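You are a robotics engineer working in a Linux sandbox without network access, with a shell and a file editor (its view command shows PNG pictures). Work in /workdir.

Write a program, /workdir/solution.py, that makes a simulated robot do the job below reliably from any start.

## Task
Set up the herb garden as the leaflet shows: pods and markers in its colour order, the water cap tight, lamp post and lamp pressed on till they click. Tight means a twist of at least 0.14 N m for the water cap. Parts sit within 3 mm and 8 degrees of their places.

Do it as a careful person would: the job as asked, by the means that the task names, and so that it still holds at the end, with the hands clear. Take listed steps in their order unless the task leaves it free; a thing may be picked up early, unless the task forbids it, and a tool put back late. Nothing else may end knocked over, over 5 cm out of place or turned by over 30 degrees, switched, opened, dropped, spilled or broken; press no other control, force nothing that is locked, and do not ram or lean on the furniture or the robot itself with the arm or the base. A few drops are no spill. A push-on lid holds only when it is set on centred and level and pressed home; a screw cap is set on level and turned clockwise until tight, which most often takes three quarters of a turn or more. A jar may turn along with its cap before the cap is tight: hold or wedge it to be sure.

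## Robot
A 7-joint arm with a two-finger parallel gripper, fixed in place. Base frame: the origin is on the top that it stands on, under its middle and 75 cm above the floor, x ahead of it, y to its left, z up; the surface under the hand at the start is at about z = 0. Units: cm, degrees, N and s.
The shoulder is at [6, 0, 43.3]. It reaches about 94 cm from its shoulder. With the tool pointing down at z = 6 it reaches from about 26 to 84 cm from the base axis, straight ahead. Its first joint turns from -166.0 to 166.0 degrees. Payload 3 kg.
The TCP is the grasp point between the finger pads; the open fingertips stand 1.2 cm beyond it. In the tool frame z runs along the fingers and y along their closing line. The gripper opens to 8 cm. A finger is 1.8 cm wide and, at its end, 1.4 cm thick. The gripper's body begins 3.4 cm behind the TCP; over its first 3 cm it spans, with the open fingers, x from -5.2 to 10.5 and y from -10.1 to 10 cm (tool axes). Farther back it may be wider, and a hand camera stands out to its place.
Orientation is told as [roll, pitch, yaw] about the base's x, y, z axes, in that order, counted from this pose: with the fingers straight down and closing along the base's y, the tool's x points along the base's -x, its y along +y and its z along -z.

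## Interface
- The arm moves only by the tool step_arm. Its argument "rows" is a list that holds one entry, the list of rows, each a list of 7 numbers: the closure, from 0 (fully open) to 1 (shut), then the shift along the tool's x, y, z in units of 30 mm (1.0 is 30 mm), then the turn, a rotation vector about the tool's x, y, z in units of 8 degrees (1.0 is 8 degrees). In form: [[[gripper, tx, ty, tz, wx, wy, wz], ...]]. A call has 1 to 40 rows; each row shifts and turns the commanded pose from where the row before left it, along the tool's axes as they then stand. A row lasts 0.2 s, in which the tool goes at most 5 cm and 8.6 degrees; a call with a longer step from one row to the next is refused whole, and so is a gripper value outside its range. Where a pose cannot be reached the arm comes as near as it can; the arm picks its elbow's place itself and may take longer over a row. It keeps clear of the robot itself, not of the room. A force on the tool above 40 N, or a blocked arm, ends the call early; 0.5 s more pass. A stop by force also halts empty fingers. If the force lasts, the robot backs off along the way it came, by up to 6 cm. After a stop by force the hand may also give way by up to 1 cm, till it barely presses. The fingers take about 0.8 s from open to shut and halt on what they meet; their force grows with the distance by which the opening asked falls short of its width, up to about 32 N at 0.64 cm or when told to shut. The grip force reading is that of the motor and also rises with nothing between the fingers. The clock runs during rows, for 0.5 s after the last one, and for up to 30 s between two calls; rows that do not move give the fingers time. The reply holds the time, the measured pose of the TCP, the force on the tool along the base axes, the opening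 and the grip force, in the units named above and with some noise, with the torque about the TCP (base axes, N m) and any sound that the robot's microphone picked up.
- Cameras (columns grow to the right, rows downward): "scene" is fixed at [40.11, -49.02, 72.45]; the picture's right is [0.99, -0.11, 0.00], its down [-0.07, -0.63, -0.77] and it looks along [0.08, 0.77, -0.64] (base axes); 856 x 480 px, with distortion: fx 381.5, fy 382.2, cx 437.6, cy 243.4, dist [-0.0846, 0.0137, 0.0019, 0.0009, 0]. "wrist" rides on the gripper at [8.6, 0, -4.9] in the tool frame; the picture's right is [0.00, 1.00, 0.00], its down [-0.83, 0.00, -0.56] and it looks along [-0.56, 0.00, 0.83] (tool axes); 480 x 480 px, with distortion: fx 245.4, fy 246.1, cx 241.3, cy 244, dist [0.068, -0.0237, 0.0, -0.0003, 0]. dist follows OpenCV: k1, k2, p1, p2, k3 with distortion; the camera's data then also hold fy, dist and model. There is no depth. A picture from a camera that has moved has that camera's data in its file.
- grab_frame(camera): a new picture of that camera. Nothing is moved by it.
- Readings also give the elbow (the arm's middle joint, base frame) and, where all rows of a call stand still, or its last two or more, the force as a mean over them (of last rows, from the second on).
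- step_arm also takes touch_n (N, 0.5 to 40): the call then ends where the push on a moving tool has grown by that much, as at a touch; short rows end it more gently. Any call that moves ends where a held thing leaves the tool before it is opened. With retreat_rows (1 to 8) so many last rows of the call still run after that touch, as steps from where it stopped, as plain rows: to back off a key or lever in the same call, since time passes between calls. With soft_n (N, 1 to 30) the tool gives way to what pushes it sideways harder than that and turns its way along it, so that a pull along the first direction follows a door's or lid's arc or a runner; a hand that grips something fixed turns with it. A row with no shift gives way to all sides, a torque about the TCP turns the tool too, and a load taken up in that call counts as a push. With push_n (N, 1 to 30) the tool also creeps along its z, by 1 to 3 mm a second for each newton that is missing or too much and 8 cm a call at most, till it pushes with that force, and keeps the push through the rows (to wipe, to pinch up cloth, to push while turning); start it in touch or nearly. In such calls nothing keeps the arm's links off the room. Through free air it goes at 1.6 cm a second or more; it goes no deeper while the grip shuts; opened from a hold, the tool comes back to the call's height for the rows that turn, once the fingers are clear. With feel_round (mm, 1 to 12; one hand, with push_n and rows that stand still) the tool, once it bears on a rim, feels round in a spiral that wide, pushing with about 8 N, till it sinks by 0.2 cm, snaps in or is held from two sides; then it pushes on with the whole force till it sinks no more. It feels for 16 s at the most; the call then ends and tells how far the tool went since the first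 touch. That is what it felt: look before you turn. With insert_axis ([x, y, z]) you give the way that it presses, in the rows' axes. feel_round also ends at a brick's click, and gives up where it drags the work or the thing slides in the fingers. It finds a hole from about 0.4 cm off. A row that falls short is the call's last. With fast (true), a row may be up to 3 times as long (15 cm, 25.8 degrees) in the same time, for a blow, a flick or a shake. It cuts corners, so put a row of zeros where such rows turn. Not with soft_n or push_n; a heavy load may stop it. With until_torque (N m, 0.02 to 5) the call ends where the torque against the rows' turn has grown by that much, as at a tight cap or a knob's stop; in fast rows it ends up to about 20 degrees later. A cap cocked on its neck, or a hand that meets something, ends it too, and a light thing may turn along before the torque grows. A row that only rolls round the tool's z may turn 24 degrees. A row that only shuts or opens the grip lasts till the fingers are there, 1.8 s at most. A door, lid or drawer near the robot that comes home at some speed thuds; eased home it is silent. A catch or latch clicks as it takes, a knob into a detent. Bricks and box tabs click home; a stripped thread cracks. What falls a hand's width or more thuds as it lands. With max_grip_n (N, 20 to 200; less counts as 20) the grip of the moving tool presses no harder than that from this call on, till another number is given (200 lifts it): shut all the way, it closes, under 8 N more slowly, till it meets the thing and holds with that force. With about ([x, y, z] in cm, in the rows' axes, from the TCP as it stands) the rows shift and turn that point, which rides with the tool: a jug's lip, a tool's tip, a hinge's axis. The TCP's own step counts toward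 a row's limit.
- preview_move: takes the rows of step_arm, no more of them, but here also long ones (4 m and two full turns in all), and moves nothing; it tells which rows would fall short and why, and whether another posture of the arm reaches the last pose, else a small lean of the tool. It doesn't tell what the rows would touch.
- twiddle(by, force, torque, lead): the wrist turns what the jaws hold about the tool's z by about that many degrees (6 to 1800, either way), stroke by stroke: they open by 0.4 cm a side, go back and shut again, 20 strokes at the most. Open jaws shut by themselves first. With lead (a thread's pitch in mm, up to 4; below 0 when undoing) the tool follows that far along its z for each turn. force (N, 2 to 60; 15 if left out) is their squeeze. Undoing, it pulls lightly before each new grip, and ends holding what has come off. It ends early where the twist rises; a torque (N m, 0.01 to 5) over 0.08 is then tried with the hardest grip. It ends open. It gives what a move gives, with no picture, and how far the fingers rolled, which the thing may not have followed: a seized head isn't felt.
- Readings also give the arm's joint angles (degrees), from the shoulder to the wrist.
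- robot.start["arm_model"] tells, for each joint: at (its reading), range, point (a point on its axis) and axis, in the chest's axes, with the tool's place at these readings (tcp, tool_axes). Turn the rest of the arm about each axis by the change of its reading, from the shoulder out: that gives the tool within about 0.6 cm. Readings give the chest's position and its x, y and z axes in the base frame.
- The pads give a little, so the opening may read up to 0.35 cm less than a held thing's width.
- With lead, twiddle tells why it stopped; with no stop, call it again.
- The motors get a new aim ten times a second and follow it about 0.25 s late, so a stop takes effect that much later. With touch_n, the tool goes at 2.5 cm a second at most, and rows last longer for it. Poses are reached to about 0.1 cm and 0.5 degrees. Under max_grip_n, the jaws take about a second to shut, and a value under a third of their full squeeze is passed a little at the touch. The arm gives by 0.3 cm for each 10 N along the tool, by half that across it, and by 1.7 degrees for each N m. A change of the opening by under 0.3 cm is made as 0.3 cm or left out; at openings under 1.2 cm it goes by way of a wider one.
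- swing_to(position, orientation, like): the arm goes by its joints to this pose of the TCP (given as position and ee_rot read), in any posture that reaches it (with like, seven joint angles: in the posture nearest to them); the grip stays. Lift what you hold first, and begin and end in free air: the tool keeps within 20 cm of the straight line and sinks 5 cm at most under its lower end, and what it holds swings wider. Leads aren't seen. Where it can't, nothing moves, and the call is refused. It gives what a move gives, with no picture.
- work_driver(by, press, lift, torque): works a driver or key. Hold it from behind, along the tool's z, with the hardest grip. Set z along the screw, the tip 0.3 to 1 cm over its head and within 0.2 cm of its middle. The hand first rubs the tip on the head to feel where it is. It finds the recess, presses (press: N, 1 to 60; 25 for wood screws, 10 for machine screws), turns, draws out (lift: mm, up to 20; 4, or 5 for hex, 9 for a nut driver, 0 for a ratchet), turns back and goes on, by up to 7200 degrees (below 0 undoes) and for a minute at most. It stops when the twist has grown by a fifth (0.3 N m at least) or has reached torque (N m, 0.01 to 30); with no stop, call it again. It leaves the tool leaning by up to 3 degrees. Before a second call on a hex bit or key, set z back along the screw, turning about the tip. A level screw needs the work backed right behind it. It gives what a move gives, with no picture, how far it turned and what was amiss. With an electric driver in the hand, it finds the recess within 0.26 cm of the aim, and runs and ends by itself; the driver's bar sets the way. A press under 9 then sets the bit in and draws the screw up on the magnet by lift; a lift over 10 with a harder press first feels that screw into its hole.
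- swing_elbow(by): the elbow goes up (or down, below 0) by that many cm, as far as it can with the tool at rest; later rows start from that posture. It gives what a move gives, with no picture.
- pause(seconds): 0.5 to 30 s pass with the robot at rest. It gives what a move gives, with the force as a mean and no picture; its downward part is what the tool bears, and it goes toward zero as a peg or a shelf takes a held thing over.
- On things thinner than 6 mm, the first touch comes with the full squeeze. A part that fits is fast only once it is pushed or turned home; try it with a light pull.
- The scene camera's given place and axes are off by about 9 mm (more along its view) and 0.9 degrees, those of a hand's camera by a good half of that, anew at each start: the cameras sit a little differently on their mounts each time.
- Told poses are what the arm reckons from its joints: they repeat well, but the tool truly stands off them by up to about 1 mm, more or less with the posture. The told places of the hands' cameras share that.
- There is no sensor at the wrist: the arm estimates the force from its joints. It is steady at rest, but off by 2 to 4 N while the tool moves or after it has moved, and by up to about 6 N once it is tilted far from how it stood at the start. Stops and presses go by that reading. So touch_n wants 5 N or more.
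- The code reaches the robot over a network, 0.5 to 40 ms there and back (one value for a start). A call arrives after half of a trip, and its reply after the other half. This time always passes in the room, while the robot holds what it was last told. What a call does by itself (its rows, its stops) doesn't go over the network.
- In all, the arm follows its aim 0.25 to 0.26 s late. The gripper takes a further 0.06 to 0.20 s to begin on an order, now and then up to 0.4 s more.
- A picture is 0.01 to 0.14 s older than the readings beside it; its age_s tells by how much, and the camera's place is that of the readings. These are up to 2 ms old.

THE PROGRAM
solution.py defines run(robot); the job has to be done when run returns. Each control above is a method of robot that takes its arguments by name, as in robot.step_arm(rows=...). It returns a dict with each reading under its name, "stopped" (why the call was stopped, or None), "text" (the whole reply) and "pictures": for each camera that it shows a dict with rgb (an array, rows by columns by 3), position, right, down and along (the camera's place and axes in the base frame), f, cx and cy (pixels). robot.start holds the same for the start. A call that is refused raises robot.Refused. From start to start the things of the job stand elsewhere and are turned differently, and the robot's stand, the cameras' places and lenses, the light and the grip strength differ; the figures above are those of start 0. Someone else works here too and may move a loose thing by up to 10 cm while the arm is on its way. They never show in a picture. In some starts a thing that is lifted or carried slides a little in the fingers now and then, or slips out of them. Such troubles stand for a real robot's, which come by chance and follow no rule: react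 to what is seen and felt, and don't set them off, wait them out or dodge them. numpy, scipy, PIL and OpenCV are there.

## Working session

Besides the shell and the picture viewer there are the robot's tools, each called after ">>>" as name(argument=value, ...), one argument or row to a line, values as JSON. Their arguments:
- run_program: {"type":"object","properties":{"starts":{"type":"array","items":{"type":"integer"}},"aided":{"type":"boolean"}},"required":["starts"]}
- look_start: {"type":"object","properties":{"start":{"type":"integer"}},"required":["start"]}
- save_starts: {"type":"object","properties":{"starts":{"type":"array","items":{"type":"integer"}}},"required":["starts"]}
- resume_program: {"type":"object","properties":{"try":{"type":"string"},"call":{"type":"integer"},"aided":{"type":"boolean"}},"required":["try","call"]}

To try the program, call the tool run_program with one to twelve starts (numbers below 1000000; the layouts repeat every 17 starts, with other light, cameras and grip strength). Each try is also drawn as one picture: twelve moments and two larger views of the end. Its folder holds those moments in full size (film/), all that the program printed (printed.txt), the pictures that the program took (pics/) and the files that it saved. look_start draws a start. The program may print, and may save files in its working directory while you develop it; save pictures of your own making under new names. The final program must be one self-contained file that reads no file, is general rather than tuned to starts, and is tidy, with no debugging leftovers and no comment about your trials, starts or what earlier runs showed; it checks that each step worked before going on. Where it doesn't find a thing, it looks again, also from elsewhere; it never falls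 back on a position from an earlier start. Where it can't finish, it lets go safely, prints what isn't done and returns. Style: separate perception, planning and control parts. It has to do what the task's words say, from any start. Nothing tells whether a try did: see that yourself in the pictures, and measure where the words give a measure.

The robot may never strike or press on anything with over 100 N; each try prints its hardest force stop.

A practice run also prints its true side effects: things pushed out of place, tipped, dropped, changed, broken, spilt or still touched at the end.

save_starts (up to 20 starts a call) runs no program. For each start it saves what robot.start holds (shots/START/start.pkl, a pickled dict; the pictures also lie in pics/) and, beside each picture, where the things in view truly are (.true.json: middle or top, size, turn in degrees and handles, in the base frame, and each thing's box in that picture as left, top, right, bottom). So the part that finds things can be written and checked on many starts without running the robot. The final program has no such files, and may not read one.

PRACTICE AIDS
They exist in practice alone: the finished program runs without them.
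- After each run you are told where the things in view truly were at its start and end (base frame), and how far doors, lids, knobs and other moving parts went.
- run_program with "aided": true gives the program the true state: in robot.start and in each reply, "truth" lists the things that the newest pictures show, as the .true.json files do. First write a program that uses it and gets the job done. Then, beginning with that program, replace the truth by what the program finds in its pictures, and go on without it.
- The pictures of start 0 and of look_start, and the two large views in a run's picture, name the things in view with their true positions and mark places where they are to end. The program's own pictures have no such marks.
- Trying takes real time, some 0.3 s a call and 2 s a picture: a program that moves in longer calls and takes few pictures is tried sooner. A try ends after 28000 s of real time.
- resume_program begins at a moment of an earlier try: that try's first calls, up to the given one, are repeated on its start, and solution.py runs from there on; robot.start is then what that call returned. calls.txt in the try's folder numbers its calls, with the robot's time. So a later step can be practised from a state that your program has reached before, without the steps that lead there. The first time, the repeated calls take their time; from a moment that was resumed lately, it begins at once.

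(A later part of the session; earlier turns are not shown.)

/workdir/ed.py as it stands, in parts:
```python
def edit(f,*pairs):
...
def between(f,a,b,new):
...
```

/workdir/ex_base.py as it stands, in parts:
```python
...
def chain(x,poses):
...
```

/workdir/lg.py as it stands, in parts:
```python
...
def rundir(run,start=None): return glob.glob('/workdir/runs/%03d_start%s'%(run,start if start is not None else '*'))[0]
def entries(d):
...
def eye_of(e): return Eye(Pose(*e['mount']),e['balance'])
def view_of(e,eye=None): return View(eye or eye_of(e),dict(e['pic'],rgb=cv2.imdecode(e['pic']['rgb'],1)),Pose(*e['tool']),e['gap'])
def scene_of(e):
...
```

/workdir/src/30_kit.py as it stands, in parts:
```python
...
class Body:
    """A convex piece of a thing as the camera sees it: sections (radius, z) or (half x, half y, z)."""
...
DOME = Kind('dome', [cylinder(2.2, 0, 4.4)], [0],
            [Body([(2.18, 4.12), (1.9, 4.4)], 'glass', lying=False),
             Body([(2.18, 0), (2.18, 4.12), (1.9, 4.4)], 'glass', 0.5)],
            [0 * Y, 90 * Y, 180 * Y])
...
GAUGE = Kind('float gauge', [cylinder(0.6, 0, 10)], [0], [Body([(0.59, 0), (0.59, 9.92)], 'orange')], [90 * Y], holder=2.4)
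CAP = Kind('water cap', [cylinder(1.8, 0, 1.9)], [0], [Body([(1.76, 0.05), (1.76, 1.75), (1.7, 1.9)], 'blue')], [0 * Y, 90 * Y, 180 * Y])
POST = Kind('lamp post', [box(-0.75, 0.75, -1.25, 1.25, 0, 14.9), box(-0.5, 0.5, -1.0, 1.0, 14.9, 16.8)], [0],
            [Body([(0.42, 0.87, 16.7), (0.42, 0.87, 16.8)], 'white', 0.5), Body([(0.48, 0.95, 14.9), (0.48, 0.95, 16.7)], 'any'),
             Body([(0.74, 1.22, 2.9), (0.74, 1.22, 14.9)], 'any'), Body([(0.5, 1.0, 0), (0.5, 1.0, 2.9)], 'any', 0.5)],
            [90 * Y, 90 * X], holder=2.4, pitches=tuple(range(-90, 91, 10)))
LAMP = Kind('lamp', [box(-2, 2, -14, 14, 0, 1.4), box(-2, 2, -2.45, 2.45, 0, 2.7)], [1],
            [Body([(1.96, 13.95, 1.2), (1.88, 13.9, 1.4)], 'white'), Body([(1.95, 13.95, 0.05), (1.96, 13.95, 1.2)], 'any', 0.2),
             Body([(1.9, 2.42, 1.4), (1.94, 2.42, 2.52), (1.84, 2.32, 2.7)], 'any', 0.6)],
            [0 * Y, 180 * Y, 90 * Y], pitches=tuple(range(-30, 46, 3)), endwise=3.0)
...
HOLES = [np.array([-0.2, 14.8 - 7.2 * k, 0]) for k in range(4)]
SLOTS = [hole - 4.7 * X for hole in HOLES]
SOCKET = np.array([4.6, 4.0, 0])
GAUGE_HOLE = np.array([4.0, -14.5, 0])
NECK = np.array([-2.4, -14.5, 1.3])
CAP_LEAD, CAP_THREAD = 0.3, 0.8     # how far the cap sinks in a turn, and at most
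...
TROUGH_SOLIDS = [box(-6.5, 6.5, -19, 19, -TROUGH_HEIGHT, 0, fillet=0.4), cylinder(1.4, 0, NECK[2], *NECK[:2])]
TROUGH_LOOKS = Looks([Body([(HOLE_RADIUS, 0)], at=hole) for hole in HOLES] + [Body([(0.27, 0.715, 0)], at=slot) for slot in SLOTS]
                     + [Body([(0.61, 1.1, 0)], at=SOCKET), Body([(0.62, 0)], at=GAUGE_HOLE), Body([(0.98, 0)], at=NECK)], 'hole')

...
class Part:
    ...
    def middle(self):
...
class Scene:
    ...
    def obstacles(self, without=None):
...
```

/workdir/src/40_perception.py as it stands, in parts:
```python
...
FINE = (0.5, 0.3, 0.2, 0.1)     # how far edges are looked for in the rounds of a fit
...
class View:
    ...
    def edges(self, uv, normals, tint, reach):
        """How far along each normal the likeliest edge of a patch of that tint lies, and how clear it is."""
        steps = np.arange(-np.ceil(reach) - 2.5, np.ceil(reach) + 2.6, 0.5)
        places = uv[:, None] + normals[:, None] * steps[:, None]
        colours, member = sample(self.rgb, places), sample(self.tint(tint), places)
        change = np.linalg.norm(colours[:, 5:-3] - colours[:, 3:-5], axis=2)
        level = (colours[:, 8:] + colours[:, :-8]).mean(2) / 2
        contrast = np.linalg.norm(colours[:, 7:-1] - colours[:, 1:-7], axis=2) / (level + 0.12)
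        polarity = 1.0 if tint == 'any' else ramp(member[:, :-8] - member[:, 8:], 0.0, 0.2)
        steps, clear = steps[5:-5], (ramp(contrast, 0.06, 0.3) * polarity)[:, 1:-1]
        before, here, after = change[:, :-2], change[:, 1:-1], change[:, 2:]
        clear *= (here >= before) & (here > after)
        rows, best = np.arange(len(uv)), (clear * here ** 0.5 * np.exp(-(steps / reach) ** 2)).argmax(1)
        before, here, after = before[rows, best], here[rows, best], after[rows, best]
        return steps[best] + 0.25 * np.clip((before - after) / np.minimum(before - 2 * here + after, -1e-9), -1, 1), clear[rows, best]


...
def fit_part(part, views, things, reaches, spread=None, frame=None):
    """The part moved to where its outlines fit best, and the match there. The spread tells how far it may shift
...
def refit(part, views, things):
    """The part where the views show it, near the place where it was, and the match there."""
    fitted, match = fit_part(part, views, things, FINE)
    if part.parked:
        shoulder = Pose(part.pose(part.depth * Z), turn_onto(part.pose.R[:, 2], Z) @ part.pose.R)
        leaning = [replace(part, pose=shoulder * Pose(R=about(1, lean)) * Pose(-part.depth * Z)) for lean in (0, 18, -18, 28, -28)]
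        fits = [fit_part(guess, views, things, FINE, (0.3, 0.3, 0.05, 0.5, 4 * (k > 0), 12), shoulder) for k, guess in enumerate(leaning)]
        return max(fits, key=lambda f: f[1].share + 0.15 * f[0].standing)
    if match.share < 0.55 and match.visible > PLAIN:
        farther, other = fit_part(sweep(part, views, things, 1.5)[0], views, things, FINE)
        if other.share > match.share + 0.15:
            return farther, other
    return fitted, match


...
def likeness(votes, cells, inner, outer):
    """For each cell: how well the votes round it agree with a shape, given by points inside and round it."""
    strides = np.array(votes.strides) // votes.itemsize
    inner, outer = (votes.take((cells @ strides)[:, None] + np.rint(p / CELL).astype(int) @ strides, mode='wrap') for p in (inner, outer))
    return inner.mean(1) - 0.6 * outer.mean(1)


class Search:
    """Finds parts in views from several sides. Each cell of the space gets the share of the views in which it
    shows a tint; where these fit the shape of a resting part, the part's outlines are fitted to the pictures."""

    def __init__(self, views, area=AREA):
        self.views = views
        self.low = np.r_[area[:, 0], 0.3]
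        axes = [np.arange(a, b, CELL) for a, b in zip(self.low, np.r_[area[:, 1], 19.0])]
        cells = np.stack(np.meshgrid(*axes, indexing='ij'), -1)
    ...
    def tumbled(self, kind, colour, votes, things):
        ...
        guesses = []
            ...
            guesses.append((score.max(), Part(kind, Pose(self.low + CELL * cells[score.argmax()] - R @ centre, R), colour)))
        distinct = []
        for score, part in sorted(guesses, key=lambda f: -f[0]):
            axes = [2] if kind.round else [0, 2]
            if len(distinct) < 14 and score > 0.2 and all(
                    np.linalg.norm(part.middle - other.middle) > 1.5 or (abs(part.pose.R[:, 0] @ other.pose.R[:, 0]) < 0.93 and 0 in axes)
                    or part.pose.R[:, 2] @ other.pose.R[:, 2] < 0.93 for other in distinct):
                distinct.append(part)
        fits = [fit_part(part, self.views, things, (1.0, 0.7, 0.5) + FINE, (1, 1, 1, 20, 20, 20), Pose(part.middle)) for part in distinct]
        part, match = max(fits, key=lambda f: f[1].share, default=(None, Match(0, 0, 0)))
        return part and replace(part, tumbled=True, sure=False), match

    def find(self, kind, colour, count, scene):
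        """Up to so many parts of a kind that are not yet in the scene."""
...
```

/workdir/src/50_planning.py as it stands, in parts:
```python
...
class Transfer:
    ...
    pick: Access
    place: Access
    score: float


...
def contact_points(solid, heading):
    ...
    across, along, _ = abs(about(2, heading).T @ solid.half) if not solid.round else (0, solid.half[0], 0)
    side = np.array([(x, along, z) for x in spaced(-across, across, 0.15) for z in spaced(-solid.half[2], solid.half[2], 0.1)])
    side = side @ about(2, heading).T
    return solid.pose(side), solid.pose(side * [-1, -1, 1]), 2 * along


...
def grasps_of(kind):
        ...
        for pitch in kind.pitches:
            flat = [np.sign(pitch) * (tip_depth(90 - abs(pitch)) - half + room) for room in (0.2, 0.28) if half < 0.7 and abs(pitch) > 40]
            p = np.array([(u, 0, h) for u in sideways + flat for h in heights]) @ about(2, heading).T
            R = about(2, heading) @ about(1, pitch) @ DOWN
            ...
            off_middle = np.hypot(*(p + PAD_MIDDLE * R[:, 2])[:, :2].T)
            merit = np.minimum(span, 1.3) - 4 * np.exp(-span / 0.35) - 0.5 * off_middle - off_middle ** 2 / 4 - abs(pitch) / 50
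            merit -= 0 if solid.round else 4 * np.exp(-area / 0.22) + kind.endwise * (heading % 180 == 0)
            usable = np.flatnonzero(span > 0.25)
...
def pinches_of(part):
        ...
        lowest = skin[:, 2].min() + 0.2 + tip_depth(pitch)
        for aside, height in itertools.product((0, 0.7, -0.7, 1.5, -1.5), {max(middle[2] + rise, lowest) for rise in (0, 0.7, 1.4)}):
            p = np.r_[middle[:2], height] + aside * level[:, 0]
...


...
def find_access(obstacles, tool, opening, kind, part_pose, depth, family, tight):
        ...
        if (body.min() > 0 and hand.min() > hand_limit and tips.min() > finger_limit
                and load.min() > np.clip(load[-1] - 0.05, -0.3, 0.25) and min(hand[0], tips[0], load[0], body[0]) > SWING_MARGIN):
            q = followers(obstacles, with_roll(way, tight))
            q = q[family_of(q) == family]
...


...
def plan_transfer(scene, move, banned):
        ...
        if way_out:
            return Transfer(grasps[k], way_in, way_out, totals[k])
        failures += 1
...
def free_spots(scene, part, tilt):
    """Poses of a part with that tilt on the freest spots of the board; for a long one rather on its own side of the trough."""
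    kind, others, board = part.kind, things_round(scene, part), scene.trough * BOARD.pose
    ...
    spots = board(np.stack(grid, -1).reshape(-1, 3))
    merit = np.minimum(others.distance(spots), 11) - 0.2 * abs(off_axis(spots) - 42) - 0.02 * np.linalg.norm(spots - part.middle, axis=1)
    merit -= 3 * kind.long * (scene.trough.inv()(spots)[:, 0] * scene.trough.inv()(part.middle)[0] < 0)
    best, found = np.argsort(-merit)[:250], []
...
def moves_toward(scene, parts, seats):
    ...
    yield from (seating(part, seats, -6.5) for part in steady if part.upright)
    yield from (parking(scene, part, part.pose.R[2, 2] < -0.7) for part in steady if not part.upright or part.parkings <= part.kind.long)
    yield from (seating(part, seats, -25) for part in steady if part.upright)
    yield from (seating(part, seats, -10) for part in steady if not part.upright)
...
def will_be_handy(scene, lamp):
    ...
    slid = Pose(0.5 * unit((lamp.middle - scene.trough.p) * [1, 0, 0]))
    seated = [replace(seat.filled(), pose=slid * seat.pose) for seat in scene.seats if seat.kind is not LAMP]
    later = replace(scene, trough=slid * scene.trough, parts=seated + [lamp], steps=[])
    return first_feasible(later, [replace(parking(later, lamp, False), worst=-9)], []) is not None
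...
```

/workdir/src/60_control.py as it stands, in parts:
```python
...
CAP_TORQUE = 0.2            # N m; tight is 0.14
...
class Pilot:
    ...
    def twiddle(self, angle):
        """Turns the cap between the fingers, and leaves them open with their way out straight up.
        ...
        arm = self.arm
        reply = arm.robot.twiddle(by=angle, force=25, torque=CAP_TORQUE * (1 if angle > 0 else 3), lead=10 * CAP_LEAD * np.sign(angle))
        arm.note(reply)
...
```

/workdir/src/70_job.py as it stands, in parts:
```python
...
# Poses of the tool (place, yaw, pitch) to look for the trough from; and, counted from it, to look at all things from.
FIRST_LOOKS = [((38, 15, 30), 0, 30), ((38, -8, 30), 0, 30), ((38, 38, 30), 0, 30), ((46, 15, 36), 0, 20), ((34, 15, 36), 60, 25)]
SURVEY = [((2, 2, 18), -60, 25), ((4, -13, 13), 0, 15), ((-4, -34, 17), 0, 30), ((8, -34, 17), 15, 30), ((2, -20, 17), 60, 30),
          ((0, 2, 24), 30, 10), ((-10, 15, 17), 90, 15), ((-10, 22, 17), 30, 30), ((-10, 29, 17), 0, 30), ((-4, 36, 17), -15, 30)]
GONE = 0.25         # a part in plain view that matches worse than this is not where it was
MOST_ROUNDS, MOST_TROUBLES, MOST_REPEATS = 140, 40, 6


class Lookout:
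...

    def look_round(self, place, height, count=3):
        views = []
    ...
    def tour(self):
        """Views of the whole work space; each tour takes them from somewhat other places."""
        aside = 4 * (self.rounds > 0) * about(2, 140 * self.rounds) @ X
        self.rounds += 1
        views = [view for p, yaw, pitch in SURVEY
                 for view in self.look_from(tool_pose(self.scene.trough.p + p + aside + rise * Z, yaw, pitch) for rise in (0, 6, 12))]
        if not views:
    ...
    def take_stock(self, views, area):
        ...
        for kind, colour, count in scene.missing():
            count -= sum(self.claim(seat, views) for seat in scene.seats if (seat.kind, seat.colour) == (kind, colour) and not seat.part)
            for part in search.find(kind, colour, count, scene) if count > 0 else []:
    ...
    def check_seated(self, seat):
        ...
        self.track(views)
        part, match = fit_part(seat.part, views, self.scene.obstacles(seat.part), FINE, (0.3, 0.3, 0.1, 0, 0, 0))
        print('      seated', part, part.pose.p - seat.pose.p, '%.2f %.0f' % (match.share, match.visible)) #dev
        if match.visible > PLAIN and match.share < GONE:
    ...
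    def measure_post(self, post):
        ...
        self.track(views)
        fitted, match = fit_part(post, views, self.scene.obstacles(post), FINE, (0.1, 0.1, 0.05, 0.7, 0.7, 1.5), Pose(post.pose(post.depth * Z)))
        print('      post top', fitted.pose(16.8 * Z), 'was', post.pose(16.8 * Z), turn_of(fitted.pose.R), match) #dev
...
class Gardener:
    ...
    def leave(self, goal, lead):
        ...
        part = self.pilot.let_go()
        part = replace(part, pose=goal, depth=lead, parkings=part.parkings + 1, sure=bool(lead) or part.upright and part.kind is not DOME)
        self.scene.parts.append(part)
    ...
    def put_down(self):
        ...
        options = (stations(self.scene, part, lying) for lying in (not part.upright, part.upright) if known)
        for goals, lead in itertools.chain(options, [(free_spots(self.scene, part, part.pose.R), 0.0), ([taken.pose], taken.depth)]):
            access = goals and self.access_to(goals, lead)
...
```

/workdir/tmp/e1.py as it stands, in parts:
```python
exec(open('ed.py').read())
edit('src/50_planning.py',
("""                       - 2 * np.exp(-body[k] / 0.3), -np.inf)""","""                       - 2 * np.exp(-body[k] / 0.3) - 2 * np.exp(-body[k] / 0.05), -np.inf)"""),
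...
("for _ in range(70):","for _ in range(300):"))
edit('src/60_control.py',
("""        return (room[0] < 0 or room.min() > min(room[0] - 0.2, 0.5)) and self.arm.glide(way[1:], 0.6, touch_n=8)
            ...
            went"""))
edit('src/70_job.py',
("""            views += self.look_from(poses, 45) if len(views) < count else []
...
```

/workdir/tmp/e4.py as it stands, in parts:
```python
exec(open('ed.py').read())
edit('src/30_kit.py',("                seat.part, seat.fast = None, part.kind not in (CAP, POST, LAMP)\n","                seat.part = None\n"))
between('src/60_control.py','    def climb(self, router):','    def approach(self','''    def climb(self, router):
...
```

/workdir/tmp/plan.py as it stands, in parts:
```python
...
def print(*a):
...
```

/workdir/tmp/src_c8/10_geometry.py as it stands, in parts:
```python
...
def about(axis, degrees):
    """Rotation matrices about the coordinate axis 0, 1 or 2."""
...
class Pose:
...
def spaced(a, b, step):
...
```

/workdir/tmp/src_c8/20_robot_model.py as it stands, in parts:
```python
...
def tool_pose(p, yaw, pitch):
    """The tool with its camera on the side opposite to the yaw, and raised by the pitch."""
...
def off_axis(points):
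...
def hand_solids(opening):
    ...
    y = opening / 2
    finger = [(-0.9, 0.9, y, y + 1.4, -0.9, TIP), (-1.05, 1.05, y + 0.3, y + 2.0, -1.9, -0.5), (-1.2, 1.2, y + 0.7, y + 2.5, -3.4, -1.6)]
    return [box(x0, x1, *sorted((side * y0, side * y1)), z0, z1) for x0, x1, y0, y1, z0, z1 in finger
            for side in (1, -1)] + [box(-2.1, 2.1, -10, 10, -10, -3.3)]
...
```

```bash
cd /workdir && cp -r src src_028 && cat > tmp/e2.py <<'E'
exec(open('ed.py').read())
edit('src/20_robot_model.py',
("(-1.05, 1.05, y + 0.3, y + 2.0, -1.9, -0.5), (-1.2,","(-1.05, 1.05, y + 0.3, y + 2.0, -1.9, -0.5),\n              (-1.2,"))
edit('src/30_kit.py',
("(1.7, 1.9)], 'blue')], [0 * Y,","(1.7, 1.9)], 'blue')],\n           [0 * Y,"),
("'white', 0.5), Body([(0.48,","'white', 0.5),\n             Body([(0.48,"),
("(1.88, 13.9, 1.4)], 'white'), Body(","(1.88, 13.9, 1.4)], 'white'),\n             Body("),
("""for hole in HOLES] + [Body([(0.27, 0.715, 0)], at=slot) for slot in SLOTS]
                     + [Body([(0.61, 1.1, 0)], at=SOCKET), Body([(0.62, 0)], at=GAUGE_HOLE), Body([(0.98, 0)], at=NECK)], 'hole')""",
"""for hole in HOLES]
                     + [Body([(0.27, 0.715, 0)], at=slot) for slot in SLOTS] + [Body([(0.61, 1.1, 0)], at=SOCKET)]
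                     + [Body([(0.62, 0)], at=GAUGE_HOLE), Body([(0.98, 0)], at=NECK)], 'hole')"""))
edit('src/40_perception.py',
("        return steps[best] + 0.25 * np.clip((before - after) / np.minimum(before - 2 * here + after, -1e-9), -1, 1), clear[rows, best]",
 "        peak = np.clip((before - after) / np.minimum(before - 2 * here + after, -1e-9), -1, 1)\n        return steps[best] + 0.25 * peak, clear[rows, best]"),
("* Pose(-part.depth * Z)) for lean in","* Pose(-part.depth * Z))\n                   for lean in"),
("12), shoulder) for k, guess","12), shoulder)\n                for k, guess"),
("@ strides, mode='wrap') for p in","@ strides, mode='wrap')\n                    for p in"),
("""        distinct = []
        for score, part in sorted(guesses, key=lambda f: -f[0]):
            axes = [2] if kind.round else [0, 2]
            if len(distinct) < 14 and score > 0.2 and all(
                    np.linalg.norm(part.middle - other.middle) > 1.5 or (abs(part.pose.R[:, 0] @ other.pose.R[:, 0]) < 0.93 and 0 in axes)
                    or part.pose.R[:, 2] @ other.pose.R[:, 2] < 0.93 for other in distinct):
                distinct.append(part)
""","""        distinct = []
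        for score, part in sorted(guesses, key=lambda f: -f[0]):
            if len(distinct) < 14 and score > 0.2 and not any(is_like(part, other) for other in distinct):
                distinct.append(part)
"""),
("(1, 1, 1, 20, 20, 20), Pose(part.middle)) for part in","(1, 1, 1, 20, 20, 20), Pose(part.middle))\n                for part in"),
('''class Search:
''','''def is_like(part, other):
    """Whether two guesses of a part's pose come to much the same."""
    cosines = (part.pose.R * other.pose.R).sum(0)
    return np.linalg.norm(part.middle - other.middle) <= 1.5 and cosines[2] >= 0.93 and (part.kind.round or abs(cosines[0]) >= 0.93)


class Search:
'''),
("""    return np.linalg.norm(part.middle - other.middle) <= 1.5 and cosines[2] >= 0.93 and (part.kind.round or abs(cosines[0]) >= 0.93)""",
"""    aligned = cosines[2] >= 0.93 and (part.kind.round or abs(cosines[0]) >= 0.93)
    return aligned and np.linalg.norm(part.middle - other.middle) <= 1.5"""))
edit('src/50_planning.py',
("    place: Access\n    score: float\n","    place: Access\n"),
("            return Transfer(grasps[k], way_in, way_out, totals[k])","            Transfer.score = totals[k] #dev\n            return Transfer(grasps[k], way_in, way_out)"),
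("for x in spaced(-across, across, 0.15) for z in","for x in spaced(-across, across, 0.15)\n                     for z in"),
("- half + room) for room in","- half + room)\n                    for room in"),
("merit = np.minimum(span, 1.3) - 4 * np.exp(-span / 0.35) - 0.5 * off_middle - off_middle ** 2 / 4 - abs(pitch) / 50",
 "merit = np.minimum(span, 1.3) - 4 * np.exp(-span / 0.35)\n            merit -= 0.5 * off_middle + off_middle ** 2 / 4 + abs(pitch) / 50"),
("        for aside, height in itertools.product((0, 0.7, -0.7, 1.5, -1.5), {max(middle[2] + rise, lowest) for rise in (0, 0.7, 1.4)}):",
 "        heights = {max(middle[2] + rise, lowest) for rise in (0, 0.7, 1.4)}\n        for aside, height in itertools.product((0, 0.7, -0.7, 1.5, -1.5), heights):"),
("-0.3, 0.25) and min(hand[0]","-0.3, 0.25)\n                and min(hand[0]"),
("on the freest spots of the board; for a long one rather on its own side of the trough.","on the freest spots of the board; a long one keeps to its side of the trough."),
("- 0.2 * abs(off_axis(spots) - 42) - 0.02 * np","- 0.2 * abs(off_axis(spots) - 42)\n    merit -= 0.02 * np"),
("< -0.7) for part in steady if not part.upright or","< -0.7) for part in steady\n                if not part.upright or"))
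edit('src/60_control.py',
("        reply = arm.robot.twiddle(by=angle, force=25, torque=CAP_TORQUE * (1 if angle > 0 else 3), lead=10 * CAP_LEAD * np.sign(angle))",
 "        torque = CAP_TORQUE * (1 if angle > 0 else 3)\n        reply = arm.robot.twiddle(by=angle, force=25, torque=torque, lead=10 * CAP_LEAD * np.sign(angle))"))
between('src/70_job.py',"FIRST_LOOKS = ","GONE = ","""FIRST_LOOKS = [((38, 15, 30), 0, 30), ((38, -8, 30), 0, 30), ((38, 38, 30), 0, 30), ((46, 15, 36), 0, 20),
               ((34, 15, 36), 60, 25)]
SURVEY = [((2, 2, 18), -60, 25), ((4, -13, 13), 0, 15), ((-4, -34, 17), 0, 30), ((8, -34, 17), 15, 30),
          ((2, -20, 17), 60, 30), ((0, 2, 24), 30, 10), ((-10, 15, 17), 90, 15), ((-10, 22, 17), 30, 30),
          ((-10, 29, 17), 0, 30), ((-4, 36, 17), -15, 30)]
""")
edit('src/70_job.py',
("        aside = 4 * (self.rounds > 0) * about(2, 140 * self.rounds) @ X\n","        origin = self.scene.trough.p + 4 * (self.rounds > 0) * about(2, 140 * self.rounds) @ X\n"),
("tool_pose(self.scene.trough.p + p + aside + rise * Z","tool_pose(origin + p + rise * Z"),
("for seat in scene.seats if (seat.kind, seat.colour) == (kind, colour)","for seat in scene.seats\n                         if (seat.kind, seat.colour) == (kind, colour)"),
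("        fitted, match = fit_part(post, views, self.scene.obstacles(post), FINE, (0.1, 0.1, 0.05, 0.7, 0.7, 1.5), Pose(post.pose(post.depth * Z)))",
 "        socket = Pose(post.pose(post.depth * Z))\n        fitted, match = fit_part(post, views, self.scene.obstacles(post), FINE, (0.1, 0.1, 0.05, 0.7, 0.7, 1.5), socket)"),
("        part = replace(part, pose=goal, depth=lead, parkings=part.parkings + 1, sure=bool(lead) or part.upright and part.kind is not DOME)",
 "        sure = bool(lead) or part.upright and part.kind is not DOME\n        part = replace(part, pose=goal, depth=lead, parkings=part.parkings + 1, sure=sure)"),
("        for goals, lead in itertools.chain(options, [(free_spots(self.scene, part, part.pose.R), 0.0), ([taken.pose], taken.depth)]):",
 "        makeshifts = (free_spots(self.scene, part, part.pose.R), 0.0), ([taken.pose], taken.depth)\n        for goals, lead in itertools.chain(options, makeshifts):"),
("""        part, match = fit_part(seat.part, views, self.scene.obstacles(seat.part), FINE, (0.3, 0.3, 0.1, 0, 0, 0))
        print('      seated', part, part.pose.p - seat.pose.p, '%.2f %.0f' % (match.share, match.visible)) #dev""",
"""        _, match = fit_part(seat.part, views, self.scene.obstacles(seat.part), FINE, (0.3, 0.3, 0.1, 0, 0, 0))
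        print('      seated', _, _.pose.p - seat.pose.p, '%.2f %.0f' % (match.share, match.visible)) #dev"""))
E
python3 tmp/e2.py && ./build.sh && python3 tmp/lint.py && (S="2" A=2 B=9 timeout 400 python3 tmp/plan.py); cat > tmp/t1.py <<'E'
exec(open('lib.py').read()); exec(open('lg.py').read())
L=entries(rundir(28,215)); ids=[i for i,e in enumerate(L) if 719<e['t']<745]; print(ids,[L[i]['tag'] for i in ids])
eye=eye_of(L[ids[-1]]); vs=[view_of(L[i],eye) for i in ids if L[i]['tag']=='look_round'][:3]; sc=scene_of(L[ids[-1]])
S=Search(vs,np.array([[20,60.],[-33,5]])); print([(str(p),p.middle,p.pose.R[:,2]) for p in S.find(DOME,'',1,sc)])
E
timeout 200 python3 tmp/t1.py
```

```text
2658 solution.py
once: ['__str__', '__mul__', '__call__']
undefined: {'trouble'}
attrs never read: set()
long []
126
2 28s dom 0, dom 1, dom -1, dom -0, yel>st -4, yel -2, gre>st -4, gre -1, pur>st -7, pur -1, red>st -4, red -1, flo -0, wat -6, lam -1, lam>st -8, lam 1
[87, 88, 89, 90] ['reach_for', 'look_round', 'look_round', 'look_round']
      tumbled dome (array([ 43.17, -17.78,   2.6 ]), array([-0.02, -0.98,  0.2 ])) Match(share=(0.51), visible=(44.0), views=2) []
[]
```

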